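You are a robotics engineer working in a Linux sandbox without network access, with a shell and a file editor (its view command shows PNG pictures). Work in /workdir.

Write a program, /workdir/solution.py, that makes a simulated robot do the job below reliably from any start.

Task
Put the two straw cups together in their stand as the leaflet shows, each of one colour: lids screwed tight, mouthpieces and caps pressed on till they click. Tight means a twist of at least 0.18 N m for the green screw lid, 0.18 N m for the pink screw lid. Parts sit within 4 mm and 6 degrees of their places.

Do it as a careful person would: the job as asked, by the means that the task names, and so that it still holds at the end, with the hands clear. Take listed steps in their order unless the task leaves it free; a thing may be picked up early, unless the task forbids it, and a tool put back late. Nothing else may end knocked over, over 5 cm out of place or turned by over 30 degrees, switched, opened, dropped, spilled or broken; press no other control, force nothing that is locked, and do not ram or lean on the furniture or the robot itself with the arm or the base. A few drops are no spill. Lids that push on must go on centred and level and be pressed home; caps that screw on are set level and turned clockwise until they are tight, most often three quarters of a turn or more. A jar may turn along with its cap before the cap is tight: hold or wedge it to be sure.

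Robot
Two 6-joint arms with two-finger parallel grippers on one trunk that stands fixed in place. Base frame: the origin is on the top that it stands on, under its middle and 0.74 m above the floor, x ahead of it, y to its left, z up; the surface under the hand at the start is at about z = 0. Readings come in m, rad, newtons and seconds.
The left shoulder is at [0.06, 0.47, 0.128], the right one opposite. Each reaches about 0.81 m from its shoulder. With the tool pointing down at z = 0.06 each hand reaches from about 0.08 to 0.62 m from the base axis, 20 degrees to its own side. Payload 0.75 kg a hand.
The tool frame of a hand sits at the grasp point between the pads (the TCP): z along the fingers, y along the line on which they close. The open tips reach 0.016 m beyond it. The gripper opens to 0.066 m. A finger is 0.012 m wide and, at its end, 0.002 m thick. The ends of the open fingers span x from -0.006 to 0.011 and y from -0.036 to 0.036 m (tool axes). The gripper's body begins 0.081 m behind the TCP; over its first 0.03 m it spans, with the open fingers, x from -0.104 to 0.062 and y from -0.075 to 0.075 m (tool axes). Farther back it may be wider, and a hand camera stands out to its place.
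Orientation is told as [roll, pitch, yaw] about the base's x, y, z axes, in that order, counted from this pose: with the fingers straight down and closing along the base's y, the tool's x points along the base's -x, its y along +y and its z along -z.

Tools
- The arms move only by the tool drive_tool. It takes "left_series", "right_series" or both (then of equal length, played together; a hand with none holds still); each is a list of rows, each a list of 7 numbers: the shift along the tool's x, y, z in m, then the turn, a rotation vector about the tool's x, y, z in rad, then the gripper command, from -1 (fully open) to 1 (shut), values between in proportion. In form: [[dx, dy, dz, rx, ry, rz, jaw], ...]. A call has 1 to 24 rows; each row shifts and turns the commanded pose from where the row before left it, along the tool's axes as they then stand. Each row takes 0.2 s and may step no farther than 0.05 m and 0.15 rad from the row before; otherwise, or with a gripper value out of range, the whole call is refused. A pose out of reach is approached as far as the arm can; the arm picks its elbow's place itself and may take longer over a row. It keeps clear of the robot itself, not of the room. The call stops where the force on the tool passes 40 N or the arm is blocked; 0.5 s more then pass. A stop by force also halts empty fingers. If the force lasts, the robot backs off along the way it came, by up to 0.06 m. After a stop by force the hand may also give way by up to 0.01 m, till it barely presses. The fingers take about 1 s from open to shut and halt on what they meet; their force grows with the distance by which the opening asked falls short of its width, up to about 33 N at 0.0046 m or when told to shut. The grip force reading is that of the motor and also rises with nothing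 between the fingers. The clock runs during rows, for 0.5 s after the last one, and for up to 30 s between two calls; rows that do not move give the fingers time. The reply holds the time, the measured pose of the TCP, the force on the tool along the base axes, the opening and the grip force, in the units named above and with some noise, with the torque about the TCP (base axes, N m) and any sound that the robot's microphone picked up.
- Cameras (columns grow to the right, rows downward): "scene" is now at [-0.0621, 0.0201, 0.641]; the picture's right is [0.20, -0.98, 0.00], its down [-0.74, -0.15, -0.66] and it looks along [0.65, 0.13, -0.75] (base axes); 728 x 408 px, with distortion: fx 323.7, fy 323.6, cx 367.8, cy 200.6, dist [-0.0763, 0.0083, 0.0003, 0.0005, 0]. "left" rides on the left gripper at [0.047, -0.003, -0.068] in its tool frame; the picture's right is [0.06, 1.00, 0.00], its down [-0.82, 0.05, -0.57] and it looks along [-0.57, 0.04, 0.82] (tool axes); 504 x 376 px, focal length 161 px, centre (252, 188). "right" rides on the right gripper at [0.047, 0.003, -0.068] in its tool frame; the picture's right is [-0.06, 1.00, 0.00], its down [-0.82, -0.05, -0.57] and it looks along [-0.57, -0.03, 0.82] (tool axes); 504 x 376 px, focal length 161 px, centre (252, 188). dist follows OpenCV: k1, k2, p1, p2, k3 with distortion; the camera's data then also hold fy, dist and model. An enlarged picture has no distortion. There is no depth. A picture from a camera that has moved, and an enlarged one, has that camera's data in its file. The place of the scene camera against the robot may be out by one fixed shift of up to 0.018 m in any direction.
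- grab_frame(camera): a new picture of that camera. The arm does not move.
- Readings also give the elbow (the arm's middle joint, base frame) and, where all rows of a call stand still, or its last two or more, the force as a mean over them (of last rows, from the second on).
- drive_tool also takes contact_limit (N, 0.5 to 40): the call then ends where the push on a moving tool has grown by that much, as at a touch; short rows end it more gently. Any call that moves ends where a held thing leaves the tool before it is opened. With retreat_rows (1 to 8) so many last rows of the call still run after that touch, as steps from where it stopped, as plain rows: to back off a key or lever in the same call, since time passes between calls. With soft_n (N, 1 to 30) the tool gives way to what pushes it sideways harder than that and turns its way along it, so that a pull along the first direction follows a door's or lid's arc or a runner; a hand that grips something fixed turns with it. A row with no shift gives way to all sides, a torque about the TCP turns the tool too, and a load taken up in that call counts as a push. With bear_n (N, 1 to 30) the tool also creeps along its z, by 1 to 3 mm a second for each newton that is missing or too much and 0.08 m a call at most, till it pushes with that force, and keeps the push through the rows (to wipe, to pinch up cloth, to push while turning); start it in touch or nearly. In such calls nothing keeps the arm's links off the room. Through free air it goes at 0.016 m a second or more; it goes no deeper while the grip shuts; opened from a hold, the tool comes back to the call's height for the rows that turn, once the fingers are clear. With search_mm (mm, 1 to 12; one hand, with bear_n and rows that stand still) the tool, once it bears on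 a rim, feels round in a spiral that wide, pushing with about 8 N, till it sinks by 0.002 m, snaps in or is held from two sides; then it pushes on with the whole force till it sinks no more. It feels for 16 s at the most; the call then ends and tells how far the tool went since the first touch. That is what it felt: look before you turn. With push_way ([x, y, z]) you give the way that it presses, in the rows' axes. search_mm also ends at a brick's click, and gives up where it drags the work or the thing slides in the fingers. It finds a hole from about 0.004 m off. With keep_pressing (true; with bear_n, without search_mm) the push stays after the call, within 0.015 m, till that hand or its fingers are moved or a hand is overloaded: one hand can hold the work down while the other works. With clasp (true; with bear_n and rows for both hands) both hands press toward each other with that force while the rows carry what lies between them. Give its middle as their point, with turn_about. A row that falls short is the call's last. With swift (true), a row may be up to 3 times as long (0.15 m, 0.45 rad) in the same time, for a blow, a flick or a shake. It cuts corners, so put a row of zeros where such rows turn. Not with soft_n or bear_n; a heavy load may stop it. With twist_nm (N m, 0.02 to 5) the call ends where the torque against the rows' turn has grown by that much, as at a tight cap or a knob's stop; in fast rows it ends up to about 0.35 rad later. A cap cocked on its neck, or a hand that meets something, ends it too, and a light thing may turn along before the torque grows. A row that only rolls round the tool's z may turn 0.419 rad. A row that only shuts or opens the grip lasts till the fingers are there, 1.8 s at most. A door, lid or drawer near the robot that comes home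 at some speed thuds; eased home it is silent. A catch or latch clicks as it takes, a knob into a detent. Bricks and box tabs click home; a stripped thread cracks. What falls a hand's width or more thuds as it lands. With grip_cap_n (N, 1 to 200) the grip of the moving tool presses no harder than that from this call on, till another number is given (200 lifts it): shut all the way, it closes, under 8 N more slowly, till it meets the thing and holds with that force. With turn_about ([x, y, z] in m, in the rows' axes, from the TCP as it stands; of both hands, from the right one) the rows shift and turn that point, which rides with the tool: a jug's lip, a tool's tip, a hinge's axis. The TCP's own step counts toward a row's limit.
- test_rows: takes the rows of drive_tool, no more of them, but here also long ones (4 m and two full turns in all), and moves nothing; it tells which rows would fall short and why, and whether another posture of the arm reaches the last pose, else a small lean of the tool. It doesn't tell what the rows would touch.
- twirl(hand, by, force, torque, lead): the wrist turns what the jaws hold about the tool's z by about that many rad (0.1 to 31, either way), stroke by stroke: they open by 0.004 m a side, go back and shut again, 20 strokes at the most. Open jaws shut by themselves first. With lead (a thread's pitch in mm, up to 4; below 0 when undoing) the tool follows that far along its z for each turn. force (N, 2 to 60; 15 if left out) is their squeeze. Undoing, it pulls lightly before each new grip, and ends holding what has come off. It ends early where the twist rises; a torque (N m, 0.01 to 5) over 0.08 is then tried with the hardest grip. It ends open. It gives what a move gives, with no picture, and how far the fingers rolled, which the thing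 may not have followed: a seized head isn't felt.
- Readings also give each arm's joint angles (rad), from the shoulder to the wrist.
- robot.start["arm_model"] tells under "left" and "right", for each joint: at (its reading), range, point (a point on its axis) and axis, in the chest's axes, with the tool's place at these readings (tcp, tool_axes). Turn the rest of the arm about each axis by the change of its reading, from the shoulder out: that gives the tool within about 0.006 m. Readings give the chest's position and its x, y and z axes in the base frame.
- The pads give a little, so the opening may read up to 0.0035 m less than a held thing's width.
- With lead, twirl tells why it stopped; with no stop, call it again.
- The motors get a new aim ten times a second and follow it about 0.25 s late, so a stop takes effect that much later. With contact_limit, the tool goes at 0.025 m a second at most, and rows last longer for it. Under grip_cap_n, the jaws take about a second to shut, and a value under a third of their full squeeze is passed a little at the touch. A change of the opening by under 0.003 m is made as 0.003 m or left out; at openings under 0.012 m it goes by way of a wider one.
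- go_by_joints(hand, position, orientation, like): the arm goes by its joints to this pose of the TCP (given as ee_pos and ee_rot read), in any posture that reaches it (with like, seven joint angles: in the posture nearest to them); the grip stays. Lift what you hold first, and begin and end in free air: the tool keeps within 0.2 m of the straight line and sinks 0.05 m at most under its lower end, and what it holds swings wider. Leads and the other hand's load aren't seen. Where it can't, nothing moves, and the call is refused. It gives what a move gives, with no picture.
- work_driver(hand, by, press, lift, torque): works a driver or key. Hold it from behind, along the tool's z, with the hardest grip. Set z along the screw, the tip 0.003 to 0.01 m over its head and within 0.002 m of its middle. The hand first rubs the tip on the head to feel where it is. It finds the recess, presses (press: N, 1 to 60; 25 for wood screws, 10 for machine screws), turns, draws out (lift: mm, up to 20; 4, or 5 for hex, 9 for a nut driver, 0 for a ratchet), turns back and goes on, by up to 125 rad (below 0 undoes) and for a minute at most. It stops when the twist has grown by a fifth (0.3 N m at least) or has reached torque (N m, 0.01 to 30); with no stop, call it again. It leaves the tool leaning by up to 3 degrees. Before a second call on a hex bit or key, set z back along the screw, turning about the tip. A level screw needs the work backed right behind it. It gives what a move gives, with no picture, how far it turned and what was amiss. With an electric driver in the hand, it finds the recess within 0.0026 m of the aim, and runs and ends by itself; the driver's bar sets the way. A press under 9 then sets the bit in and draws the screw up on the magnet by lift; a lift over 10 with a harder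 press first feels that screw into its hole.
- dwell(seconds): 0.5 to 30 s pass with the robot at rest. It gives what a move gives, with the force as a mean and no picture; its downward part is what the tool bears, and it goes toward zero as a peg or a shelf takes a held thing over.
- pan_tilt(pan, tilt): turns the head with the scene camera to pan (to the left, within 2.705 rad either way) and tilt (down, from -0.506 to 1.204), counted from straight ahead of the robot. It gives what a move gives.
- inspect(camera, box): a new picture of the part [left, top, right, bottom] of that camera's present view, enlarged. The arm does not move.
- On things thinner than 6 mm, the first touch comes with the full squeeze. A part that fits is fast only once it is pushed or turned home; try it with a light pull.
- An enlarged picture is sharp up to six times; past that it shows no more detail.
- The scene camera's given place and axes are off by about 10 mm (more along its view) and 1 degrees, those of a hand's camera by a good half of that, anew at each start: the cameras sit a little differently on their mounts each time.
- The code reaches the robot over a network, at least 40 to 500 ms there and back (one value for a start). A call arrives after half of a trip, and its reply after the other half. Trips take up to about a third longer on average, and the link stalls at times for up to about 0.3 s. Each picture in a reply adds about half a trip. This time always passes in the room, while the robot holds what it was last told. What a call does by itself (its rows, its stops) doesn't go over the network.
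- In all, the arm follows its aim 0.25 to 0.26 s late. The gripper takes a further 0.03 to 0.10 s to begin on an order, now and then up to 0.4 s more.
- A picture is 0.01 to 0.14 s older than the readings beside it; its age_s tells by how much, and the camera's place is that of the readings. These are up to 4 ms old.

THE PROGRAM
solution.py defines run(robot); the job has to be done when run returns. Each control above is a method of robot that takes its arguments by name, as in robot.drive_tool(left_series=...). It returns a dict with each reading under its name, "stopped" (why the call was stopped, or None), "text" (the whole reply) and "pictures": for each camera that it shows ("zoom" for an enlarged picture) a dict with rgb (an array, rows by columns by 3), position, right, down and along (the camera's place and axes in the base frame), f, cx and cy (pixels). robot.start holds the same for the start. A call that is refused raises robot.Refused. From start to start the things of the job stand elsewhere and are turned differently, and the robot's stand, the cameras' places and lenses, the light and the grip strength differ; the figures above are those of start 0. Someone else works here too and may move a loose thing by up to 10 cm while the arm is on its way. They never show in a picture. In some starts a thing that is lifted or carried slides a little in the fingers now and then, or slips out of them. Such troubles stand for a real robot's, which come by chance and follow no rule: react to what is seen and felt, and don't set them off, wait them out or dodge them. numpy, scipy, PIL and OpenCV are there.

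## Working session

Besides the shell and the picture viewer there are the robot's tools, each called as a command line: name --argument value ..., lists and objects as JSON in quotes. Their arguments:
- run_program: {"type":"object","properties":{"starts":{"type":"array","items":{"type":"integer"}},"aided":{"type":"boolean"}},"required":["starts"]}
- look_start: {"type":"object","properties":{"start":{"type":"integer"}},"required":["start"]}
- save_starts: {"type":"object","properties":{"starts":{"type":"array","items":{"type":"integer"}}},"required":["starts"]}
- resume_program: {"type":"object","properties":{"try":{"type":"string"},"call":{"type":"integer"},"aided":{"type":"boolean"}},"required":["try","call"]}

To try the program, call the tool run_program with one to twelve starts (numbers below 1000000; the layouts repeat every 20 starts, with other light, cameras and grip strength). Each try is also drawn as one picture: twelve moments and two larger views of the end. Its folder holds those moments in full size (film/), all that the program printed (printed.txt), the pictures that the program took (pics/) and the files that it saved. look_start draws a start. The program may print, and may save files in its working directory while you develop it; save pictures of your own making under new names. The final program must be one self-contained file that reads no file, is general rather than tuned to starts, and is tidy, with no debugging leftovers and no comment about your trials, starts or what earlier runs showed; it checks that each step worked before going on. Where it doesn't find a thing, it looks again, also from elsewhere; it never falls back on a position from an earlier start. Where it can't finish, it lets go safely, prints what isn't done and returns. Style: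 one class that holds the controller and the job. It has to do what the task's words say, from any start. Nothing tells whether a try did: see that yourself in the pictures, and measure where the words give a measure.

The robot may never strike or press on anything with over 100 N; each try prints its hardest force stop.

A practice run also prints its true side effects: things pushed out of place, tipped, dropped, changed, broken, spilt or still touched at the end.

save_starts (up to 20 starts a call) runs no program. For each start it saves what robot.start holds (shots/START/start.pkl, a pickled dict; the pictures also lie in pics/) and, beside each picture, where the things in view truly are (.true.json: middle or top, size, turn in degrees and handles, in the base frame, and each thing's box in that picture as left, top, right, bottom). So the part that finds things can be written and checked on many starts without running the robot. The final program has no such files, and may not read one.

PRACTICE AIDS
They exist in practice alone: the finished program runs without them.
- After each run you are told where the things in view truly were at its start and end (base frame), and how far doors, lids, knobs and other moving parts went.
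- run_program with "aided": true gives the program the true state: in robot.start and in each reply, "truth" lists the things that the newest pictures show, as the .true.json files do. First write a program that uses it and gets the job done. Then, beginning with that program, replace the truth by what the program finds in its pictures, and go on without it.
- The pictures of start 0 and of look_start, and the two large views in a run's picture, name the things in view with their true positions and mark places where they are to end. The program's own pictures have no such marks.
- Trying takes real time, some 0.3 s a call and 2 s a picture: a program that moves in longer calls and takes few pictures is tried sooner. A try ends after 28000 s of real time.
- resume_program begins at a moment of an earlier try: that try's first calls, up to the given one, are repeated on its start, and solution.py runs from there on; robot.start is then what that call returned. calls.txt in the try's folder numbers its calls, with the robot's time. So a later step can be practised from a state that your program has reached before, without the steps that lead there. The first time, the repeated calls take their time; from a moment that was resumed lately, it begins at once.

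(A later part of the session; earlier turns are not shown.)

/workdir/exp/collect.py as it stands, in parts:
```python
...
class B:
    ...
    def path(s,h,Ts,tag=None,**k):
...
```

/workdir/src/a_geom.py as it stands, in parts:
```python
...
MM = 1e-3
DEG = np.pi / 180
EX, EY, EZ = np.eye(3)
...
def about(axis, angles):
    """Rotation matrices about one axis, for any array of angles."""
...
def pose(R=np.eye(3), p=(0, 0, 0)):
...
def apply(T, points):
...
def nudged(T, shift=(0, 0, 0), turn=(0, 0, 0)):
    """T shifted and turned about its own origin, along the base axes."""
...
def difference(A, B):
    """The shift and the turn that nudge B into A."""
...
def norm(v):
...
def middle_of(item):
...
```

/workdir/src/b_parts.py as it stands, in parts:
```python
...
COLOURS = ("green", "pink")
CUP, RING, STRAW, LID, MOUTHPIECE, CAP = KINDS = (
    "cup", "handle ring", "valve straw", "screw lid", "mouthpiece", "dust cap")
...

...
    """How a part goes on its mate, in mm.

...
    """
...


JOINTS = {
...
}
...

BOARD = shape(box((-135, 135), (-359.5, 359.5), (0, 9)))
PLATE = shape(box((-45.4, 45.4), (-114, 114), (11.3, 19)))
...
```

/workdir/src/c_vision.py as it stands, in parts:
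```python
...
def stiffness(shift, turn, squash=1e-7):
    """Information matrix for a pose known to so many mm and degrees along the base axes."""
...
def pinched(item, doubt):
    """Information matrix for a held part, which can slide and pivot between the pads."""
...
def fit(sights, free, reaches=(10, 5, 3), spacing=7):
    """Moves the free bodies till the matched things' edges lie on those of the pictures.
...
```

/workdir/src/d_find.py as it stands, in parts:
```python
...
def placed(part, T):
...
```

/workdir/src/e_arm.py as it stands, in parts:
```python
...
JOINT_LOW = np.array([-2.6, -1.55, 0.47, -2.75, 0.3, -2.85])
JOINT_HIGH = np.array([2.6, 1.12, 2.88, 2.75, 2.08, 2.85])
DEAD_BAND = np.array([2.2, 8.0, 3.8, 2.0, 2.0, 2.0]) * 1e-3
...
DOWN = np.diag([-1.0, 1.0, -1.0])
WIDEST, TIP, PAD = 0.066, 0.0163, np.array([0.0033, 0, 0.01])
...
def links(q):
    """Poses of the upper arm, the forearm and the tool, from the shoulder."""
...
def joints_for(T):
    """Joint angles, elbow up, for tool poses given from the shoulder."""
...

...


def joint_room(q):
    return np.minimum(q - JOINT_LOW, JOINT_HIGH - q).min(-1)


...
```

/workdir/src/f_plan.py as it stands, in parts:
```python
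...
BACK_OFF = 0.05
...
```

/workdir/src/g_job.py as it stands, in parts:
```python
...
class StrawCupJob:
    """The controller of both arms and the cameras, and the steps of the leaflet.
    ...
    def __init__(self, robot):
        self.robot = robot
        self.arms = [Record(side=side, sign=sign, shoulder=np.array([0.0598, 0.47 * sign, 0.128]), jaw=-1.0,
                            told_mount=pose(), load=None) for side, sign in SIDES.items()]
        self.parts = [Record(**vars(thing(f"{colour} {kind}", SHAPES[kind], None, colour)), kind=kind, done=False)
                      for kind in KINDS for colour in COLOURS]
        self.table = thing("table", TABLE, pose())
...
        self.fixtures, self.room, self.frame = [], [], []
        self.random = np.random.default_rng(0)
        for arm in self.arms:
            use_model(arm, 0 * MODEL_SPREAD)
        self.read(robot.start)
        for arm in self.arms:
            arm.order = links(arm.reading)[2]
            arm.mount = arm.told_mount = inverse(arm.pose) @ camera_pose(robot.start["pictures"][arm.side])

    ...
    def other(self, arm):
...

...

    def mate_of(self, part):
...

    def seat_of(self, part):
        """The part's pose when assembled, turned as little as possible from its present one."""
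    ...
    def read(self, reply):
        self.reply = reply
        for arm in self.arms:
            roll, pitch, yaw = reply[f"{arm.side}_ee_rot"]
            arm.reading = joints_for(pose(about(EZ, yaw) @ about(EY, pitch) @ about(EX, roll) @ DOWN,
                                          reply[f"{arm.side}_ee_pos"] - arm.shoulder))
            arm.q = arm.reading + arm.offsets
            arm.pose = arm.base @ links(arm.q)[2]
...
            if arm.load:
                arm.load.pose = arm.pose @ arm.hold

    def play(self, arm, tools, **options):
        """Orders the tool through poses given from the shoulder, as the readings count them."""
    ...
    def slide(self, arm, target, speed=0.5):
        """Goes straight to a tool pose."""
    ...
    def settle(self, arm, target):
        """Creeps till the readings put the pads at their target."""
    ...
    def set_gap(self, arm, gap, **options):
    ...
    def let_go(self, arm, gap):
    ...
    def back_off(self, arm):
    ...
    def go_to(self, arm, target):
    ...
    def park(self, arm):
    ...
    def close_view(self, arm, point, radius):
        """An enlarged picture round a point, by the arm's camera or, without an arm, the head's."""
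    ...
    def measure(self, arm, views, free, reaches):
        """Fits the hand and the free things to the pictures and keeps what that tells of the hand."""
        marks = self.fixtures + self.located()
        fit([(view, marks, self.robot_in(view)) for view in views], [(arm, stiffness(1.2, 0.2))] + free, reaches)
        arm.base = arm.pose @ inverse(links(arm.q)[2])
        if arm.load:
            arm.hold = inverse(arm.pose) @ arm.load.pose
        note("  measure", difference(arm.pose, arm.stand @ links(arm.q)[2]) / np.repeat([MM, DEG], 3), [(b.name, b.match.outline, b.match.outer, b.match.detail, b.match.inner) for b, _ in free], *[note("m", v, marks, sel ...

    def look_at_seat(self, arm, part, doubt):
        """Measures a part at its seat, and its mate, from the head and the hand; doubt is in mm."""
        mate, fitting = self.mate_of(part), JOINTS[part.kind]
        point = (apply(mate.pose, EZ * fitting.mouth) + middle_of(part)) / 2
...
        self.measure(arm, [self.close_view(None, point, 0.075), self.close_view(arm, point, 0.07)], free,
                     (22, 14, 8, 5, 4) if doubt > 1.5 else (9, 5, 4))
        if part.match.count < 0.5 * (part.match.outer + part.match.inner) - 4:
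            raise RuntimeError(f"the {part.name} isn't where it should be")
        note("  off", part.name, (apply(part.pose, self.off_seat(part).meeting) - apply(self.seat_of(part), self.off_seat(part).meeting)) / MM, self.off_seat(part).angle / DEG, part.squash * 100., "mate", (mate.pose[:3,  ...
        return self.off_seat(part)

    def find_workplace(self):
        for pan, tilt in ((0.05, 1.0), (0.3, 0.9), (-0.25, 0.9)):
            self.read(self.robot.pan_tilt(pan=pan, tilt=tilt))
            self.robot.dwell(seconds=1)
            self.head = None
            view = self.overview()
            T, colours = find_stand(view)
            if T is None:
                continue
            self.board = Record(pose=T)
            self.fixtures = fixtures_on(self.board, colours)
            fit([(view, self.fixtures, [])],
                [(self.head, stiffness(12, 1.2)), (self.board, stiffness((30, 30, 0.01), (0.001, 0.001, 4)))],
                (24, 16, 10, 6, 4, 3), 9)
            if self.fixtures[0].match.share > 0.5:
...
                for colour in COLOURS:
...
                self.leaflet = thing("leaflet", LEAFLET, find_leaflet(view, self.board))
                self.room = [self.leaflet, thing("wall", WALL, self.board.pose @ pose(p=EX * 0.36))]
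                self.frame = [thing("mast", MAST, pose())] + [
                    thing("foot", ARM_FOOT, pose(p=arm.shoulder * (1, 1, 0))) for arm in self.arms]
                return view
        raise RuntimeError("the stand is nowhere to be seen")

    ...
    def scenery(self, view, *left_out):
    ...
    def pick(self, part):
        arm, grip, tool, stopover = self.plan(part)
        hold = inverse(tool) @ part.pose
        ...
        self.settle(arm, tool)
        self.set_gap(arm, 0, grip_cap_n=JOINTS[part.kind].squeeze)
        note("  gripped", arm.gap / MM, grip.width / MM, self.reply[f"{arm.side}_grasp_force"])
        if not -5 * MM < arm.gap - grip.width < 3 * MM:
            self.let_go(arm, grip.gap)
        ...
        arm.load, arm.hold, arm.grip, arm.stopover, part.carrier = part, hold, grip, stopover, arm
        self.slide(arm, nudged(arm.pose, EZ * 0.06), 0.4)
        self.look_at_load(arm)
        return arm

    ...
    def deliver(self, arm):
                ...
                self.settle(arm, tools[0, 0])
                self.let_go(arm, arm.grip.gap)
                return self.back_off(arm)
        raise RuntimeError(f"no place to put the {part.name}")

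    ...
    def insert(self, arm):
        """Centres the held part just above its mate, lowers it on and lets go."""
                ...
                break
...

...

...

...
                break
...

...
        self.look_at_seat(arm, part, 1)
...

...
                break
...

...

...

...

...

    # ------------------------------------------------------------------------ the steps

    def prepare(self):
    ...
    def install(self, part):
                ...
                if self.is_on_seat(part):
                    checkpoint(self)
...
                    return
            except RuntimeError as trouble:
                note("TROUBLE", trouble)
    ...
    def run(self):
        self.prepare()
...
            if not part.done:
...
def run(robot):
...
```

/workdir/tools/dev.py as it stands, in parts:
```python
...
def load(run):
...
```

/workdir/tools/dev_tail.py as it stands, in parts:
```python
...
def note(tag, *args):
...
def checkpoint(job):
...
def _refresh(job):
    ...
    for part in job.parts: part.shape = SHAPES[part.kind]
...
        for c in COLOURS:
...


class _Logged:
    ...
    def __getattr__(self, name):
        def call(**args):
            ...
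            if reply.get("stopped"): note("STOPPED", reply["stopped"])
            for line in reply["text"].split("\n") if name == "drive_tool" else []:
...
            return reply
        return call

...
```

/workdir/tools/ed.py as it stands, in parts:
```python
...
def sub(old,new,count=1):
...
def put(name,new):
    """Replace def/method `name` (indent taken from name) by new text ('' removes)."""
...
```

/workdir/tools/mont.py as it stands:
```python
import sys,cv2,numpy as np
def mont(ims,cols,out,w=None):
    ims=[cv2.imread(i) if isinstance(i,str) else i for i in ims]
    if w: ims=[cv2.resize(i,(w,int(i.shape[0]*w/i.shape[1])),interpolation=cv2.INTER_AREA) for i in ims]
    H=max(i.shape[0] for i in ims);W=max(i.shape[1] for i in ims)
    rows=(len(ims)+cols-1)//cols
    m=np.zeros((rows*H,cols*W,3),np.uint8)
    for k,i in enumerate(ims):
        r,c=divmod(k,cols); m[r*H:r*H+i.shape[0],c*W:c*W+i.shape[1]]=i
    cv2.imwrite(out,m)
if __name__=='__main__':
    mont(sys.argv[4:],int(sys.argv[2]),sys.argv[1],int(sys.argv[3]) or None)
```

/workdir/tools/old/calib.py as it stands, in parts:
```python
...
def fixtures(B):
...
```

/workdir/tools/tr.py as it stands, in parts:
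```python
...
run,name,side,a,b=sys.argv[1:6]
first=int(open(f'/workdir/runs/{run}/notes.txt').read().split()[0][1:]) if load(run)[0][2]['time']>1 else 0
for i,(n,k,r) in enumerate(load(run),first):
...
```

```bash
cd /workdir
python3 - <<'E'
import sys; sys.path.insert(0,'tools')
from ed import *
sub("""DOWN = np.diag""","""JOINT_STIFFNESS = np.array([43, 265, 227, 10, 37, 10])
DOWN = np.diag""")
sub("""def joint_room(q):""",'''def lead_for_push(q):
    """How far each soft joint has to be ordered beyond its place to press down with one newton."""
    return (links(q)[2][2, 3] - links(q + 1e-4 * np.eye(6))[2][:, 2, 3]) / 1e-4 / JOINT_STIFFNESS


def joint_room(q):''')
sub("""            arm.gap = reply[f"{arm.side}_finger_gap"]
""","""            arm.gap, arm.push = reply[f"{arm.side}_finger_gap"], reply[f"{arm.side}_contact_force"][2]
            arm.twist = -links(arm.reading)[2][:3, 2] @ reply[f"{arm.side}_torque"]
""")
s=open('src/b_parts.py').read()
a,b=s.index("def joint("),s.index("BOARD = ")
s=s[:a]+'''def joint(mate, mouth, height, home, entry, rise, squeeze, give):
    """How a part goes on its mate, in mm.

    mouth is the height on the mate at which they meet, height that at which the part comes to rest
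    and home that at which it is fast. entry and rise tell how far above its rest the part begins to
    fit closely and is wholly clear. squeeze is the grip's force in newtons, give the part's softness.
    """
    return Record(mate=mate, mouth=mouth * MM, height=height * MM, travel=(height - home) * MM, entry=entry * MM,
                  rise=rise * MM, squeeze=squeeze, give=give)


JOINTS = {
    CUP: joint("socket", 20, 0, 0, 20, 45, 14, 0.005),
    RING: joint(CUP, 92, 72, 72, 20, 75, 22, 1e-9),
    STRAW: joint(CUP, 92, 12.4, 12.4, 3, 98, 12, 0.03),
    LID: joint(CUP, 92, 85.3, 79.2, 26, 48, 20, 0.002),
    MOUTHPIECE: joint(STRAW, 114, 98, 92, 16, 36, 15, 0.03),
    CAP: joint(LID, 26.8, 22, 18.8, 5, 72, 14, 0.01),
}
PITCH, THREAD, TIGHT = 4 * MM, 3 * np.pi, 0.33
# Where the fingertips bear on a part to fasten it, in mm: the height on the part and their gap.
BEARINGS = {LID: (18.8, 50), MOUTHPIECE: (23, 11), CAP: (56, 12)}

'''+s[b:]
open('src/b_parts.py','w').write(s)

sub('''        free = [(part, pinched(part, doubt) if part.carrier else stiffness(doubt, 1.5 * doubt))]
        free += [(mate, stiffness((0.4, 0.4, 0.1), 0.15))] * (part.kind != CUP)
''','''        free = [(part, pinched(part, doubt) if part is arm.load else stiffness(doubt, 1.5 * doubt)),
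                (self.stand, stiffness((0.2, 0.2, 0.001), (0.001, 0.001, 0.1)))]
        free += [(item, stiffness((0.4, 0.4, 0.05), (0.2, 0.2, 2)) if item.kind == CUP else stiffness(0.15, 0.1))
                 for item in self.parts if item.done and item.colour == part.colour]
''')
sub("self.head = self.board = self.leaflet = None","self.head = self.board = self.stand = self.leaflet = None")
sub('''            if self.fixtures[0].match.share > 0.5:
''','''            if self.fixtures[0].match.share > 0.5:
                self.stand = self.fixtures[1]
                for colour in COLOURS:
                    self.named(colour, "socket").carrier = self.stand
''')
put("    mate_of",'''
    def named(self, colour, kind):
        return next(item for item in self.fixtures + self.parts if item.colour == colour and item.name.endswith(kind))

    def mate_of(self, part):
        return self.named(part.colour, JOINTS[part.kind].mate)
''')
sub('''    # ------------------------------------------------------------------------ the steps
''','''    # ------------------------------------------------------------------------ making it fast

    def over(self, arm, part, lean, roll):
        """The tool pose that sets the fingertips on the part, leaning away from the shoulder."""
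        spot = apply(part.pose, EZ * BEARINGS[part.kind][0] * MM)
        x, y, _ = spot - arm.shoulder
        R = about(EZ, np.arctan2(y, x)) @ about(EY, -lean) @ DOWN @ about(EZ, roll)
        return pose(R, spot) @ pose(p=(-PAD[0] * (part.kind != LID), 0, -TIP))

    def come_over(self, part, roll):
        """Brings the nearer hand over the part, as upright as its reach allows; returns it and its lean."""
        arm = min(self.arms, key=lambda arm: norm(arm.shoulder - part.pose[:3, 3]))
        for lean in np.arange(0, 1 if part.kind == LID else 30, 4) * DEG:
            above = nudged(self.over(arm, part, lean, roll), EZ * 0.012)
            if joint_room(joints_for(inverse(arm.stand) @ above)) > 0.2:
                break
        self.park(self.other(arm))
        arm.jaw = float(1 - 2 * (BEARINGS[part.kind][1] + 8) * MM / WIDEST)
        self.go_to(arm, self.over(arm, part, lean + 10 * DEG, roll) @ pose(p=-EZ * BACK_OFF))
        return arm, lean

    def bear_on(self, arm, part, lean, roll):
        """Sets the fingertips gently on the part."""
        self.slide(arm, nudged(self.over(arm, part, lean, roll), EZ * 0.012), 0.3)
        self.look_at_seat(arm, part, 1)
        target = self.over(arm, part, lean, roll)
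        self.settle(arm, nudged(target, EZ * 4 * MM))
        self.set_gap(arm, BEARINGS[part.kind][1] * MM)
        self.settle(arm, target)

    def press(self, arm, force):
        """Raises the downward push to so many newtons; True as soon as something clicks."""
        spot = apply(arm.pose, PAD)
        for _ in range(14):
            if arm.push > force - 1:
                break
            order = links(joints_for(arm.order) + np.clip(force - arm.push, 1.5, 4.5) * lead_for_push(arm.q))[2]
            self.play(arm, [nudged(order, (spot - apply(arm.pose, PAD)) * (0.5, 0.5, 0))])
            note("  press", (spot - apply(arm.pose, PAD)) / MM, self.reply[f"{arm.side}_contact_force"], self.reply[f"{arm.side}_torque"])

    def relax(self, arm):
        self.play(arm, [nudged(arm.order, *(difference(links(arm.reading)[2], arm.order) * share).reshape(2, 3))
                        for share in (0.33, 0.67, 1)])

    def roll(self, arm, angle, pitch=0.0, **options):
        """Turns the hand clockwise, following a thread of that pitch."""
        angles = np.linspace(0, angle, 2 + int(abs(angle) / 0.3))[1:]
        self.play(arm, [nudged(arm.order @ pose(about(EZ, a)), -EZ * pitch * a / 2 / np.pi) for a in angles], **options)
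        note("  roll", arm.q[5], arm.twist, arm.push, [(t["yaw"], t["tilt"]) for t in self.reply.get("truth", []) if t["name"].endswith(("cup", "lid"))])

    def look_at_handles(self, arm, colour):
        """Finds how the cup has turned with its ring; returns the clockwise turn that sets the handles straight."""
        ring = self.named(colour, RING)
        view, trials = self.close_view(None, middle_of(ring), 0.08), []
        for angle in np.arange(0, 180, 10) * DEG:
            trials.append(placed(ring, nudged(ring.pose, turn=EZ * angle)))
            fit([(view, trials[-1:], self.scenery(view, ring))], [(trials[-1], stiffness(0.3, (0.2, 0.2, 6)))], (14, 6, 4))
        ring.pose = max(trials, key=lambda trial: (trial.match.outline - 0.5) * trial.match.outer).pose
        note("  handles", difference(ring.pose, self.seat_of(ring))[5] / DEG, [t.match.outline for t in trials])
        return difference(ring.pose, self.seat_of(ring))[5]

    def screw_tight(self, lid):
        """Runs the lid down its thread and tightens it; pressing down keeps the cup from turning along."""
        first, last = JOINT_LOW[5] + 0.1, JOINT_HIGH[5]
        arm, lean = self.come_over(lid, first)
        loose = THREAD * np.clip(1 + self.look_at_seat(arm, lid, 2).above / JOINTS[LID].travel, 0, 1)
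        for _ in range(4):
            self.bear_on(arm, lid, lean, first)
            self.set_gap(arm, 0, grip_cap_n=28)
            self.press(arm, 11)
            stroke = min(loose, last - first)
            self.roll(arm, stroke, PITCH)
            loose -= stroke
            while arm.q[5] < last - 0.2 and arm.twist < TIGHT:
                self.press(arm, 27)
                self.roll(arm, 0.1 if arm.twist < 0.1 else 0.05)
            is_tight = arm.twist >= TIGHT
            self.relax(arm)
            if is_tight:
                break
            self.set_gap(arm, BEARINGS[LID][1] * MM)
            self.slide(arm, nudged(arm.pose, EZ * 0.012), 0.3)
            self.roll(arm, first - arm.q[5])
            lid.pose = nudged(lid.pose, -EZ * PITCH * stroke / 2 / np.pi)
            self.look_at_handles(arm, lid.colour)
        else:
            raise RuntimeError(f"the {lid.name} doesn't get tight")
        lid.pose = nudged(lid.pose, -EZ * PITCH * stroke / 2 / np.pi)
        for _ in range(4):
            askew = self.look_at_handles(arm, lid.colour)
            if abs(askew) < 1.5 * DEG:
                break
            self.roll(arm, askew)
        self.set_gap(arm, BEARINGS[LID][1] * MM)
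        self.slide(arm, self.over(arm, lid, 10 * DEG, arm.q[5]) @ pose(p=-EZ * BACK_OFF), 0.3)
        self.look_at_seat(arm, lid, 2)

    def press_home(self, part):
        arm, lean = self.come_over(part, 0)
        self.look_at_seat(arm, part, 2)
        self.bear_on(arm, part, lean, 0)
        self.press(arm, 33)
        self.relax(arm)
        self.slide(arm, nudged(arm.pose, EZ * 0.012), 0.3)
        self.set_gap(arm, 0.03)
        self.back_off(arm)
        self.look_at_seat(arm, part, 3)

    # ------------------------------------------------------------------------ the steps
''')
sub('''                    part.done = True
                    return
''','''                    checkpoint(self)
                    if part.kind == LID:
                        self.screw_tight(part)
                    elif part.kind in BEARINGS:
                        self.press_home(part)
                    part.done, part.carrier = True, self.named(part.colour, CUP) if part.kind != CUP else None
                    return
''')
sub("for part in self.parts[:7]:","for part in self.parts:")
sub('''        checkpoint(self)
        self.let_go(arm, arm.grip.gap)
''','''        self.let_go(arm, arm.grip.gap)
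''')
sub('''            for k in reply:
                if "sound" in k or "hear" in k: note("SOUND", k, reply[k])
''','''            for line in reply["text"].split("\\n") if name == "drive_tool" else []:
                if not line.startswith(("time", "left_", "right_", "chest", "head pan", "left joints", "right joints")): note("TEXT", line, [k for k in reply if not k.startswith(("left", "right", "chest", "head"))])
''')
sub('''    for t in job.fixtures + job.room + job.frame + [job.table]: t.squash = 0
''','''    if job.stand is None:
        job.stand = job.fixtures[1]; job.parts[6].done = False
        for c in COLOURS:
            job.named(c, "socket").carrier = job.stand
            for k in (RING, STRAW): job.named(c, k).carrier = job.named(c, CUP)
''')
E
./build.py resume=018_start1:440
```

```text
1733 lines
```

resume_program --try "018_start1" --call 440 --aided true

```text
start 1: the program ran to its end; ended at 853 s after 215 calls; force stops 0; side effects: none; picture: runs/021_start1/film.png
truly, at the start (base frame, m): green cup middle [0.116, 0.27, 0.046], turned 154.0 degrees; green handle ring middle [0.298, 0.379, 0.033], turned 167.0 degrees; green valve straw middle [0.273, 0.29, 0.027], turned -33.0 degrees; pink cup middle [0.211, 0.153, 0.055], turned -170.0 degrees; pink handle ring middle [0.388, -0.235, 0.039], turned -90.0 degrees; pink valve straw middle [0.488, -0.218, 0.057], turned 110.0 degrees; green screw lid middle [0.187, 0.035, 0.023], turned -75.0 degrees; green mouthpiece middle [0.211, 0.222, 0.017], turned -75.0 degrees; green dust cap middle [0.499, 0.395, 0.022], turned -19.0 degrees; pink screw lid middle [0.225, -0.24, 0.023], turned -90.0 degrees; pink mouthpiece middle [0.235, -0.07, 0.017], turned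 -59.0 degrees; pink dust cap middle [0.145, -0.091, 0.022], turned -18.0 degrees; white cup stand middle [0.31, 0.05, 0.024], turned -90.0 degrees; straw cup board middle [0.31, 0.05, 0.044], turned -90.0 degrees; straw cup leaflet middle [0.59, 0.079, 0.133], turned -89.0 degrees
truly, at the end (base frame, m): green cup middle [0.309, 0.119, 0.065], turned 164.0 degrees; green handle ring middle [0.31, 0.118, 0.074], turned 90.0 degrees; green valve straw middle [0.309, 0.119, 0.088], turned 72.0 degrees; pink cup middle [0.309, -0.018, 0.065], turned -170.0 degrees; pink handle ring middle [0.309, -0.017, 0.074], turned -90.0 degrees; pink valve straw middle [0.308, -0.018, 0.088], turned 135.0 degrees; green screw lid middle [0.309, 0.119, 0.111], turned 129.0 degrees; green mouthpiece middle [0.221, 0.176, 0.017], turned 139.0 degrees; green dust cap middle [0.499, 0.395, 0.022], turned -19.0 degrees; pink screw lid middle [0.309, -0.018, 0.111], turned 79.0 degrees; pink mouthpiece middle [0.235, -0.07, 0.017], turned -59.0 degrees; pink dust cap middle [0.145, -0.091, 0.022], turned -18.0 degrees; white cup stand middle [0.31, 0.05, 0.024], turned -90.0 degrees; straw cup board middle [0.31, 0.05, 0.044], turned -90.0 degrees; straw cup leaflet middle [0.59, 0.079, 0.133], turned -89.0 degrees; yellow t-shirt middle [0.286, 0.668, 0.032], its own corners (two of the hem, then the upper outer ends) [[0.29, 0.589, 0.001], [0.282, 0.661, 0.001], [0.384, 0.717, 0.001], [0.209, 0.613, 0.001]], the middle of its top edge [0.309, 0.752, 0.005], 21% lying open
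^
  File "solution.py", line 1629, in install
    raise RuntimeError("failed")
RuntimeError: failed
```

```bash
cd /workdir; cat runs/021_start1/notes.txt | sed 's/  */ /g' | grep -v "lower\|settle\|slid\|measure" | cut -c1-190 | head -150
```

```text
[440 o0] checkpoint 0
[445 o1] checkpoint 570.20
[448 o3] off green screw lid [-0.6 -0.21 0.04] 0.34 0.00 mate [ 0.21 67.15 20.04] 0.47
[451 o5] off green screw lid [-0.5 -0.15 -0.47] 0.37 0.00 mate [ 0.19 67.23 20.03] 0.69
[459 o5] press [-0.01 0.01 0.09] (-0.10 0.50 8.00) (-0.15 -0.04 0.01)
[460 o5] press [-0.1 0.21 0.19] (0.70 -0.70 12.60) (0.05 -0.05 -0.01)
[461 o5] roll 2.88 0.02 10.50 ((163.00 0) (-170.00 0) (-6.00 0) (-90.00 0))
[465 o5] roll -2.74 -0.01 -2.10 ((163.00 0) (-170.00 0) (-6.00 0) (-90.00 0))
[466 o5] handles -1.30 (0.96 0.17 0.12 0.16 0.15 0.17 0.24 0.47 0.62 0.79 0.84 0.78 0.75 0.61 0.38 0.19 0.22 0.98)
[469 o7] off green screw lid [-0.35 0.09 -4.27] 0.26 0.00 mate [-0.17 67.3 20.02] 0.89
[477 o7] press [0.01 0. 0.21] (2.60 -3.70 6.90) (0.14 0.09 -0.01)
[478 o7] press [ 0.01 -0.1 0.31] (3.10 -3.40 10.20) (0.10 0.00 -0.01)
[479 o7] roll 1.13 0.06 6.50 ((161.00 0) (-170.00 0) (135.00 0) (-90.00 0))
[480 o7] press [-0.02 -0.1 0.29] (2.70 -4.40 15.20) (0.18 0.08 -0.04)
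[481 o7] press [-0.03 -0.29 0.38] (0.70 -0.50 15.90) (-0.15 -0.18 -0.02)
[482 o7] press [-0.16 -0.39 0.85] (0.50 -1.70 20.20) (-0.02 -0.13 -0.04)
[483 o7] press [ 0.02 -0.91 1.23] (1.90 -3.10 27.40) (0.16 0.00 -0.07)
[484 o7] roll 1.22 0.04 28.30 ((161.00 0) (-170.00 0) (130.00 0) (-90.00 0))
[485 o7] roll 1.31 0.18 23.20 ((159.00 0) (-170.00 0) (125.00 0) (-90.00 0))
[486 o7] press [0.26 0.13 0.1 ] (0.50 -2.60 30.40) (0.20 -0.10 0.09)
[487 o7] roll 1.38 0.44 31.60 ((156.00 0) (-170.00 0) (120.00 0) (-90.00 0))
[489 o7] handles -8.93 (0.41 0.01 0.04 0.08 0.18 0.18 0.24 0.33 0.47 0.64 0.48 0.53 0.71 0.44 0.32 0.08 0.03 0.97)
[490 o7] roll 1.24 -0.01 -0.90 ((164.00 0) (-170.00 0) (129.00 0) (-90.00 0))
[491 o7] handles 0.29 (0.97 0.97 0.13 0.10 0.16 0.16 0.14 0.20 0.32 0.56 0.61 0.69 0.75 0.63 0.58 0.35 0.19 0.20)
[495 o9] off green screw lid [-1.14 0.75 -7.25] 0.18 0.00 mate [-0.41 67.57 20.04] 0.83
[495 o9] checkpoint 638.40
[500 o10] plan pink screw lid right 0.01 0.00 0.00 0.01 tilt 0.64 0.00 
[502 o11] pick moved [-0.63 -1.41 0.08 2.2 -0.69 0.05]
[506 o11] gripped 36.30 37.80 19.20
[508 o12] in hand [-0.6 -0.56 0.36 0.34 2.59 0.04] 0.23
[511 o14] off pink screw lid [-0.16 1.58 48.63] 0.17 0.17 mate [ -0.09 -67.54 20.14] 0.06
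[514 o16] off pink screw lid [-0.4 1.27 31.16] 0.76 0.13 mate [ -0.33 -67.57 20.15] 0.12
[517 o18] off pink screw lid [-0.03 0.19 27.88] 0.84 0.08 mate [ -0.48 -67.59 20.17] 0.13
[527 o20] off pink screw lid [ 0.24 -0.18 19.98] 0.50 0.00 mate [ -0.46 -67.62 20.19] 0.11
[543 o22] off pink screw lid [ 0.18 0.02 -0.29] 0.34 0.00 mate [ -0.61 -68.48 20.18] 0.06
[543 o22] checkpoint 694.50
[547 o24] off pink screw lid [ 0.43 -0.08 -0.77] 0.10 0.00 mate [ -0.74 -68.63 20.16] 0.19
[550 o26] off pink screw lid [ 0.48 -0.05 -1.01] 0.19 0.00 mate [ -0.77 -68.65 20.14] 0.25
[561 o26] press [ 0.1 -0. 0.2] (-2.50 -5.00 2.50) (0.28 -0.18 0.01)
[562 o26] press [0.31 0. 0.31] (0.40 -0.10 10.10) (0.02 -0.16 0.00)
[563 o26] roll 2.83 0.02 15.00 ((165.00 0) (-171.00 0) (129.00 0) (-56.00 0))
[567 o26] roll -2.75 0.01 1.30 ((164.00 0) (-171.00 0) (129.00 0) (-56.00 0))
[568 o26] handles -1.36 (0.97 0.84 0.15 0.15 0.19 0.29 0.40 0.51 0.53 0.60 0.66 0.54 0.33 0.27 0.18 0.16 0.12 0.98)
[571 o28] off pink screw lid [ 0.24 -0.07 -4.6 ] 0.25 0.00 mate [ -0.87 -68.73 20.12] 0.25
[580 o28] press [-0.21 -0.11 0.19] (1.80 2.40 8.00) (-0.10 0.01 -0.02)
[581 o28] press [-0.22 0.06 0.28] (3.50 5.20 13.90) (-0.13 0.19 0.01)
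[582 o28] roll -0.14 0.02 9.70 ((164.00 0) (-173.00 0) (129.00 0) (153.00 0))
[583 o28] press [ 0.31 -0.04 0.11] (2.90 4.20 16.90) (-0.25 0.09 0.06)
[584 o28] press [ 0.31 -0.04 0.21] (0.80 2.40 19.80) (-0.06 0.03 0.02)
[585 o28] press [ 0.31 -0.04 0.21] (2.80 3.10 26.70) (-0.23 0.03 0.01)
[586 o28] roll -0.03 0.02 19.00 ((164.00 0) (-174.00 0) (129.00 0) (147.00 0))
[587 o28] press [ 0.11 0.11 -0. ] (0.40 1.30 28.70) (0.02 -0.09 -0.03)
[588 o28] roll 0.07 0.08 29.30 ((164.00 0) (-174.00 0) (129.00 0) (142.00 0))
[589 o28] roll 0.17 0.04 28.00 ((164.00 0) (-174.00 0) (129.00 0) (136.00 0))
[590 o28] roll 0.27 0.03 28.80 ((164.00 0) (-174.00 0) (129.00 0) (130.00 0))
[591 o28] roll 0.37 0.05 29.50 ((164.00 0) (-174.00 0) (129.00 0) (125.00 0))
[592 o28] roll 0.46 0.06 27.60 ((164.00 0) (-175.00 0) (129.00 0) (119.00 0))
[593 o28] roll 0.56 0.07 28.30 ((164.00 0) (-175.00 0) (129.00 0) (113.00 0))
[594 o28] roll 0.67 0.05 27.00 ((164.00 0) (-175.00 0) (129.00 0) (107.00 0))
[595 o28] roll 0.77 0.06 27.20 ((164.00 0) (-175.00 0) (129.00 0) (102.00 0))
[596 o28] roll 0.86 0.06 27.50 ((164.00 0) (-175.00 0) (129.00 0) (96.00 0))
[597 o28] roll 0.97 0.06 26.40 ((164.00 0) (-175.00 0) (129.00 0) (90.00 0))
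[598 o28] roll 1.07 0.03 29.10 ((164.00 0) (-175.00 0) (129.00 0) (84.00 0))
[599 o28] roll 1.17 0.09 26.60 ((164.00 0) (-176.00 0) (129.00 0) (79.00 0))
[600 o28] roll 1.24 0.26 31.20 ((164.00 0) (-176.00 0) (129.00 0) (74.00 0))
[601 o28] roll 1.28 0.27 26.80 ((164.00 0) (-178.00 0) (129.00 0) (72.00 0))
[602 o28] roll 1.33 0.30 26.60 ((164.00 0) (180.00 0) (129.00 0) (70.00 0))
[603 o28] roll 1.37 0.45 32.30 ((164.00 0) (178.00 0) (129.00 0) (67.00 0))
[605 o28] handles -12.10 (0.23 0.12 0.16 0.15 0.25 0.39 0.50 0.52 0.58 0.72 0.62 0.50 0.38 0.24 0.15 0.16 0.97 0.97)
[606 o28] roll 1.17 -0.03 0.70 ((164.00 0) (-170.00 0) (129.00 0) (79.00 0))
[607 o28] handles -0.22 (0.24 0.98 0.98 0.12 0.17 0.24 0.42 0.45 0.58 0.70 0.75 0.58 0.54 0.40 0.27 0.17 0.16 0.14)
[611 o30] off pink screw lid [-0.7 0.18 -6.93] 0.12 0.00 mate [ -0.62 -68.26 20.11] 0.36
[611 o30] checkpoint 783.30
[616 o31] plan green mouthpiece left 1.95 0.20 0.89 0.87 tilt 3.61 80.00 
[618 o32] pick moved [ 0.54 -2.02 -0.64 -0.29 1.02 -0.28]
[623 o32] gripped 10.10 17.00 13.50
[624 o32] TROUBLE the fingers missed the green mouthpiece
[629 o32] found green mouthpiece [200.47 217.16 18.25] 83.61 True 0.92 0.01 1.00
[629 o33] plan green mouthpiece left 1.37 0.20 0.51 0.66 tilt 13.61 70.00 
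[631 o34] pick moved [ 1.51 0.38 -2.27 0.3 -1.15 -1.24]
[635 o34] gripped 10.10 17.00 16.30
[636 o34] TROUBLE the fingers missed the green mouthpiece
[641 o35] plan green mouthpiece left 2.11 0.70 0.56 0.85 tilt 4.56 80.00 
[643 o36] pick moved [ 0.49 -2.47 -0.59 -0.32 0.87 -0.51]
[647 o36] gripped 9.90 17.00 13.80
[648 o36] TROUBLE the fingers missed the green mouthpiece
[653 o36] found green mouthpiece [201.59 219.17 17.11] 91.91 True 0.88 0.03 1.00
[653 o37] plan green mouthpiece left 1.54 0.20 0.47 0.86 tilt 11.91 80.00 
[655 o38] TROUBLE the green mouthpiece has moved
[655 o38] CRASH Traceback (most recent call last):
 File "solution.py", line 1728, in run
 (_experiment if "_experiment" in globals() else StrawCupJob.run)(job)
 ~~~~~~~~~~~~~~~~~~~~~~~~~~~~~~~~~~~~~~~~~~~~~~~~~~~~~~~~~~~~~~~~^^^^^
 File "solution.py", line 1636, in run
 self.install(part)
 ~~~~~~~~~~~~^^^^^^
 File "solution.py", line 1629, in install
 raise RuntimeError("failed")
RuntimeError: failed

[655 o38] cpu 13.51 sim 852.30
```

```bash
cd /workdir; cd tools; python3 tr.py 021_start1 'green mouthpiece' left 617 655; cd ..; python3 tools/mont.py pics/a.png 2 700 runs/021_start1/o032_m.jpg runs/021_start1/o038_m.jpg
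```

```text
(no output)
```

View /workdir/pics/a.png

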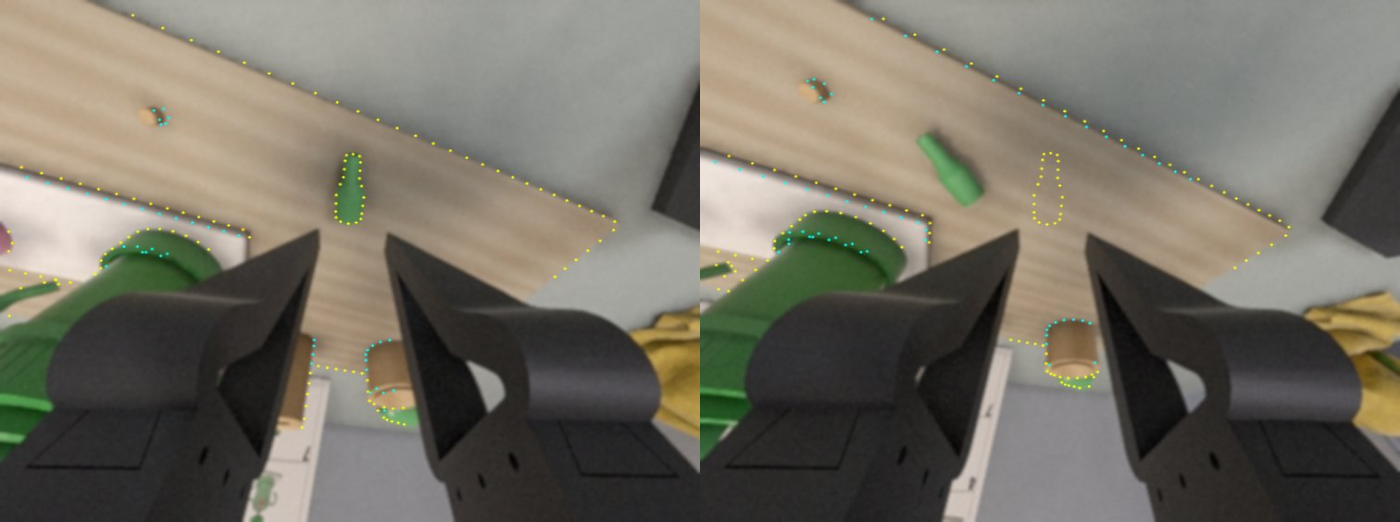

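```bash
cd /workdir/tools; python3 - <<'E'
s=open('tr.py').read()
s=s.replace(" if load(run)[0][2]['time']>1 else 0","; first=first if first>45 else 0")
open('tr.py','w').write(s)
E
python3 tr.py 021_start1 'green mouthpiece' left 617 655 | sed 's/  */ /g'
```

```text
617 795.1 [216.6 230.4 79.6] 0 gap 29.5 0.0 [211. 222. 17.] y-75 t90 [ 8. -6. 63.]
619 797.4 [218.9 229.8 48.3] 1 gap 29.5 0.1 [211. 222. 17.] y-75 t90 [10. -5. 31.]
620 799.3 [220.4 230. 32. ] 1 gap 29.5 0.0 [211. 222. 17.] y-75 t90 [11. -4. 15.]
621 800.3 [220.7 229.5 29. ] 1 gap 29.5 0.0 [211. 222. 17.] y-75 t90 [12. -4. 12.]
622 801.4 [220.6 229.6 28.1] 1 gap 29.5 0.1 [211. 222. 17.] y-75 t90 [12. -4. 11.]
623 803.7 [220.1 230.7 27.3] 1 gap 10.1 13.5 [211. 223. 17.] y-75 t90 [11. -4. 10.]
624 805.0 [220.3 229.2 27.3] 1 gap 29.8 0.0 [210. 228. 17.] y106 t90 [10. 3. 10.]
625 809.1 [275.3 552.8 284.5] 4 gap 30.0 0.1 [210. 228. 17.] y106 t90 [ 77. -301. 291.]
630 814.8 [204.3 236.2 78.3] 11 gap 30.0 0.1 [210. 228. 17.] y106 t90 [ 9. -10. 61.]
632 817.0 [213.1 238.1 45.4] 12 gap 30.0 0.1 [210. 228. 17.] y106 t90 [12. -8. 26.]
633 818.9 [216.6 238.5 30.4] 12 gap 30.0 0.2 [210. 228. 17.] y106 t90 [12. -8. 11.]
634 820.0 [216.9 238.4 26.8] 12 gap 30.0 0.1 [210. 228. 17.] y106 t90 [12. -7. 7.]
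635 822.5 [218. 239.4 26.6] 13 gap 10.1 16.3 [210. 228. 17.] y101 t88 [13. -8. 7.]
636 824.0 [218.6 237.3 26.8] 13 gap 29.6 0.1 [212. 220. 17.] y-75 t90 [ 14. -14. 7.]
637 828.1 [274.5 553.3 284.3] 4 gap 29.8 0.1 [212. 224. 17.] y-71 t90 [ 74. -306. 291.]
642 833.7 [215.6 233.6 78.7] 2 gap 29.8 0.1 [212. 224. 17.] y-71 t90 [ 9. -8. 61.]
644 835.9 [218.9 233.2 48.5] 1 gap 29.8 0.0 [212. 224. 17.] y-71 t90 [11. -6. 31.]
645 837.8 [221.1 233.6 31.9] 1 gap 29.8 0.1 [212. 224. 17.] y-71 t90 [12. -5. 15.]
646 838.8 [221.2 232.6 29.7] 1 gap 29.8 0.0 [212. 224. 17.] y-71 t90 [12. -4. 13.]
647 841.3 [221.1 233.3 28.8] 1 gap 9.9 13.8 [213. 224. 18.] y-68 t89 [11. -5. 11.]
648 842.6 [220.4 232.8 28.9] 1 gap 29.8 0.1 [211. 229. 17.] y111 t90 [10. 0. 12.]
649 846.7 [275.1 552.1 282.6] 4 gap 29.8 0.0 [211. 229. 17.] y110 t90 [ 75. -299. 289.]
654 852.3 [207.3 238.8 78. ] 9 gap 29.8 0.1 [221. 176. 17.] y139 t90 [ 22. -64. 57.]
```

```bash
cd /workdir && python3 - <<'E'
import sys; sys.path.insert(0,'tools')
from ed import *
sub("def joint(mate, mouth, height, home, entry, rise, squeeze, give):","def joint(mate, mouth, height, home, entry, rise, squeeze, give, pinch=66):")
sub("""squeeze is the grip's force in newtons, give the part's softness.
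""","""squeeze is the grip's force in newtons, give the part's softness,
    and pinch how far the fingers may close beyond its width, so that it stays round enough to fit.
""")
sub("squeeze=squeeze, give=give)","squeeze=squeeze, give=give, pinch=pinch * MM)")
sub("16, 36, 15, 0.03)","16, 36, 15, 0.03, 1.9)")
sub("5, 72, 14, 0.01)","5, 72, 14, 0.01, 2.2)")
sub("self.set_gap(arm, 0, grip_cap_n=JOINTS[part.kind].squeeze)","self.set_gap(arm, max(grip.width - JOINTS[part.kind].pinch, 0), grip_cap_n=JOINTS[part.kind].squeeze)")
E
cat > exp/e4.py <<'E'
def _experiment(job):
    old=StrawCupJob.set_gap; seen=set()
    def set_gap(self,arm,gap,**o):
        if o and gap not in seen and gap>0:
            seen.add(gap); g0=arm.gap
            for F in (1,2,4,8):
                old(self,arm,0,grip_cap_n=F); self.play(arm,[arm.order]*3); note("SOFT",F,arm.gap/MM,self.reply[arm.side+'_grasp_force'])
        old(self,arm,gap,**o)
    StrawCupJob.set_gap=set_gap
    job.run()
E
./build.py resume=021_start1:611 exp=exp/e4.py
```

```text
1744 lines
```

resume_program --try "021_start1" --call 611 --aided true

```text
start 1: the program ran to its end; ended at 827 s after 25 calls; force stops 0; side effects: none; picture: runs/022_start1/film.png
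truly, at the start (base frame, m): green cup middle [0.116, 0.27, 0.046], turned 154.0 degrees; green handle ring middle [0.298, 0.379, 0.033], turned 167.0 degrees; green valve straw middle [0.273, 0.29, 0.027], turned -33.0 degrees; pink cup middle [0.211, 0.153, 0.055], turned -170.0 degrees; pink handle ring middle [0.388, -0.235, 0.039], turned -90.0 degrees; pink valve straw middle [0.488, -0.218, 0.057], turned 110.0 degrees; green screw lid middle [0.187, 0.035, 0.023], turned -75.0 degrees; green mouthpiece middle [0.211, 0.222, 0.017], turned -75.0 degrees; green dust cap middle [0.499, 0.395, 0.022], turned -19.0 degrees; pink screw lid middle [0.225, -0.24, 0.023], turned -90.0 degrees; pink mouthpiece middle [0.235, -0.07, 0.017], turned -59.0 degrees; pink dust cap middle [0.145, -0.091, 0.022], turned -18.0 degrees; white cup stand middle [0.31, 0.05, 0.024], turned -90.0 degrees; straw cup board middle [0.31, 0.05, 0.044], turned -90.0 degrees; straw cup leaflet middle [0.59, 0.079, 0.133], turned -89.0 degrees
truly, at the end (base frame, m): green cup middle [0.31, 0.118, 0.065], turned 164.0 degrees; green handle ring middle [0.31, 0.118, 0.074], turned 90.0 degrees; green valve straw middle [0.309, 0.119, 0.088], turned 72.0 degrees; pink cup middle [0.309, -0.018, 0.065], turned -170.0 degrees; pink handle ring middle [0.309, -0.018, 0.074], turned -90.0 degrees; pink valve straw middle [0.308, -0.018, 0.088], turned 135.0 degrees; green screw lid middle [0.31, 0.118, 0.111], turned 129.0 degrees; green mouthpiece middle [0.205, 0.242, 0.017], turned 105.0 degrees; green dust cap middle [0.499, 0.395, 0.022], turned -19.0 degrees; pink screw lid middle [0.309, -0.018, 0.111], turned 79.0 degrees; pink mouthpiece middle [0.235, -0.07, 0.017], turned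 -59.0 degrees; pink dust cap middle [0.145, -0.091, 0.022], turned -18.0 degrees; white cup stand middle [0.31, 0.05, 0.024], turned -90.0 degrees; straw cup board middle [0.31, 0.05, 0.044], turned -90.0 degrees; straw cup leaflet middle [0.59, 0.079, 0.133], turned -89.0 degrees
 {part.name} isn't where it should be")
RuntimeError: the green mouthpiece isn't where it should be
```

```bash
cd /workdir; cat runs/022_start1/notes.txt | sed 's/  */ /g' | grep -v "settle\|slid" | cut -c1-150 | head -90
```

```text
[611 o0] checkpoint 0
[616 o1] plan green mouthpiece left 1.94 0.20 0.88 0.86 tilt 3.61 80.00 
[618 o2] measure [-0.21 -0.57 0.65 0.25 0.25 0.47] ((green mouthpiece 1.00 19 0.00 0)) 
[618 o2] pick moved [ 0.2 -1.71 -0.62 -0.05 0.15 -0.38]
[624 o2] SOFT 1 19.80 1.50
[626 o2] SOFT 2 16.10 1.30
[628 o2] SOFT 4 15.80 1.50
[630 o2] SOFT 8 13.10 5.70
[631 o2] gripped 15.60 17.00 0.50
[633 o3] measure [ 0.21 -0.69 -0.24 0.3 0.4 0.79] ((green mouthpiece 0.00 38 0.43 14)) 
[633 o3] in hand [-0.13 0.29 -0.86 0.04 0.8 0.06] 0.00
[636 o5] measure [-1.71 -0.62 0.9 0.32 -0.17 -0.12] ((green mouthpiece 0.00 44 0.30 20) (plate 0.44 25 0.00 0) (green cup 0.25 4 0.54 13) (green handl
[636 o5] TROUBLE the green mouthpiece isn't where it should be
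[636 o5] CRASH Traceback (most recent call last):
 File "solution.py", line 1729, in run
 (_experiment if "_experiment" in globals() else StrawCupJob.run)(job)
 ~~~~~~~~~~~~~~~~~~~~~~~~~~~~~~~~~~~~~~~~~~~~~~~~~~~~~~~~~~~~~~~~^^^^^
 File "solution.py", line 1744, in _experiment
 job.run()
 ~~~~~~~^^
 File "solution.py", line 1637, in run
 self.install(part)
 ~~~~~~~~~~~~^^^^^^
 File "solution.py", line 1617, in install
 self.deliver(self.pick(part))
 ~~~~~~~~~~~~^^^^^^^^^^^^^^^^^
 File "solution.py", line 1449, in deliver
 return self.insert(arm)
 ~~~~~~~~~~~^^^^^
 File "solution.py", line 1477, in insert
 self.look_at_seat(arm, part, 3)
 ~~~~~~~~~~~~~~~~~^^^^^^^^^^^^^^
 File "solution.py", line 1270, in look_at_seat
 raise RuntimeError(f"the {part.name} isn't where it should be")
RuntimeError: the green mouthpiece isn't where it should be

[636 o5] cpu 2.24 sim 826.30
```

```bash
cd /workdir/tools; python3 tr.py 022_start1 'green mouthpiece' left 621 636 | sed 's/  */ /g'; cd ..; python3 tools/mont.py pics/a.png 2 600 runs/022_start1/o003_m.jpg
```

```text
621 800.1 [220.8 230.3 28.7] 1 gap 29.5 0.1 [211. 222. 17.] y-75 t90 [12. -4. 12.]
622 801.1 [219.9 230.6 27.7] 1 gap 29.5 0.1 [211. 222. 17.] y-75 t90 [11. -5. 11.]
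623 807.0 [219.5 230.6 26.9] 1 gap 19.8 0.5 [211. 222. 17.] y-75 t90 [11. -5. 10.]
624 808.5 [219.5 230.6 26.9] 1 gap 19.8 1.5 [211. 222. 17.] y-75 t90 [11. -5. 10.]
625 809.6 [219.4 230.8 26.9] 1 gap 16.1 1.6 [211. 223. 17.] y-78 t91 [11. -5. 10.]
626 811.0 [219.4 230.8 26.9] 1 gap 16.1 1.3 [211. 223. 17.] y-78 t91 [11. -5. 10.]
627 812.6 [219.4 230.8 26.9] 1 gap 15.8 2.1 [211. 223. 17.] y-77 t91 [11. -5. 10.]
628 814.1 [219.4 230.8 26.9] 1 gap 15.8 1.5 [211. 223. 17.] y-77 t91 [11. -5. 10.]
629 815.2 [219.6 231.1 26.9] 1 gap 13.7 5.9 [211. 223. 17.] y-76 t90 [11. -5. 10.]
630 817.1 [219.5 231.4 27.2] 1 gap 13.1 5.7 [211. 223. 17.] y-76 t90 [11. -5. 10.]
631 818.7 [219.6 231. 27.3] 1 gap 15.6 0.5 [211. 223. 17.] y-72 t89 [11. -5. 10.]
632 821.0 [217.4 232.9 84.9] 0 gap 14.6 0.0 [205. 242. 17.] y105 t90 [ 9. 13. 68.]
634 826.3 [323. 137. 189.4] 83 gap 14.6 0.1 [205. 242. 17.] y105 t90 [-189. 115. -75.]
```

```bash
cd /workdir && python3 - <<'E'
import sys; sys.path.insert(0,'tools')
from ed import *
sub("16, 36, 15, 0.03, 1.9)","16, 36, 11, 0.03)")
sub("5, 72, 14, 0.01, 2.2)","5, 72, 11, 0.01)")
sub("if not -5 * MM < arm.gap - grip.width < 3 * MM:","if not 0.5 * grip.width < arm.gap < grip.width + 3 * MM:")
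sub("""        self.slide(arm, nudged(arm.pose, EZ * 0.06), 0.4)
""","""        part.squash = max(1 - (arm.gap + 1.3 * MM) / grip.width, 0)
        self.slide(arm, nudged(arm.pose, EZ * 0.06), 0.4)
""")
sub("b.match.inner) for b, _ in free]","b.match.inner) for b, _ in free[:1]]")
E
./build.py resume=021_start1:611
```

```text
1735 lines
```

resume_program --try "021_start1" --call 611 --aided true

```text
start 1: the program ran to its end; ended at 815 s after 20 calls; force stops 0; side effects: cups green spout is still touched; picture: runs/023_start1/film.png
truly, at the start (base frame, m): green cup middle [0.116, 0.27, 0.046], turned 154.0 degrees; green handle ring middle [0.298, 0.379, 0.033], turned 167.0 degrees; green valve straw middle [0.273, 0.29, 0.027], turned -33.0 degrees; pink cup middle [0.211, 0.153, 0.055], turned -170.0 degrees; pink handle ring middle [0.388, -0.235, 0.039], turned -90.0 degrees; pink valve straw middle [0.488, -0.218, 0.057], turned 110.0 degrees; green screw lid middle [0.187, 0.035, 0.023], turned -75.0 degrees; green mouthpiece middle [0.211, 0.222, 0.017], turned -75.0 degrees; green dust cap middle [0.499, 0.395, 0.022], turned -19.0 degrees; pink screw lid middle [0.225, -0.24, 0.023], turned -90.0 degrees; pink mouthpiece middle [0.235, -0.07, 0.017], turned -59.0 degrees; pink dust cap middle [0.145, -0.091, 0.022], turned -18.0 degrees; white cup stand middle [0.31, 0.05, 0.024], turned -90.0 degrees; straw cup board middle [0.31, 0.05, 0.044], turned -90.0 degrees; straw cup leaflet middle [0.59, 0.079, 0.133], turned -89.0 degrees
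truly, at the end (base frame, m): green cup middle [0.309, 0.119, 0.065], turned 164.0 degrees; green handle ring middle [0.31, 0.118, 0.074], turned 90.0 degrees; green valve straw middle [0.309, 0.119, 0.088], turned 72.0 degrees; pink cup middle [0.309, -0.018, 0.065], turned -170.0 degrees; pink handle ring middle [0.309, -0.017, 0.074], turned -90.0 degrees; pink valve straw middle [0.308, -0.018, 0.088], turned 135.0 degrees; green screw lid middle [0.309, 0.119, 0.111], turned 129.0 degrees; green mouthpiece middle [0.309, 0.12, 0.176], turned 72.0 degrees; green dust cap middle [0.499, 0.395, 0.022], turned -19.0 degrees; pink screw lid middle [0.309, -0.018, 0.111], turned 79.0 degrees; pink mouthpiece middle [0.235, -0.07, 0.017], turned -59.0 degrees; pink dust cap middle [0.145, -0.091, 0.022], turned -18.0 degrees; white cup stand middle [0.31, 0.05, 0.024], turned -90.0 degrees; straw cup board middle [0.31, 0.05, 0.044], turned -90.0 degrees; straw cup leaflet middle [0.59, 0.079, 0.133], turned -89.0 degrees
 {part.name} isn't where it should be")
RuntimeError: the green mouthpiece isn't where it should be
```

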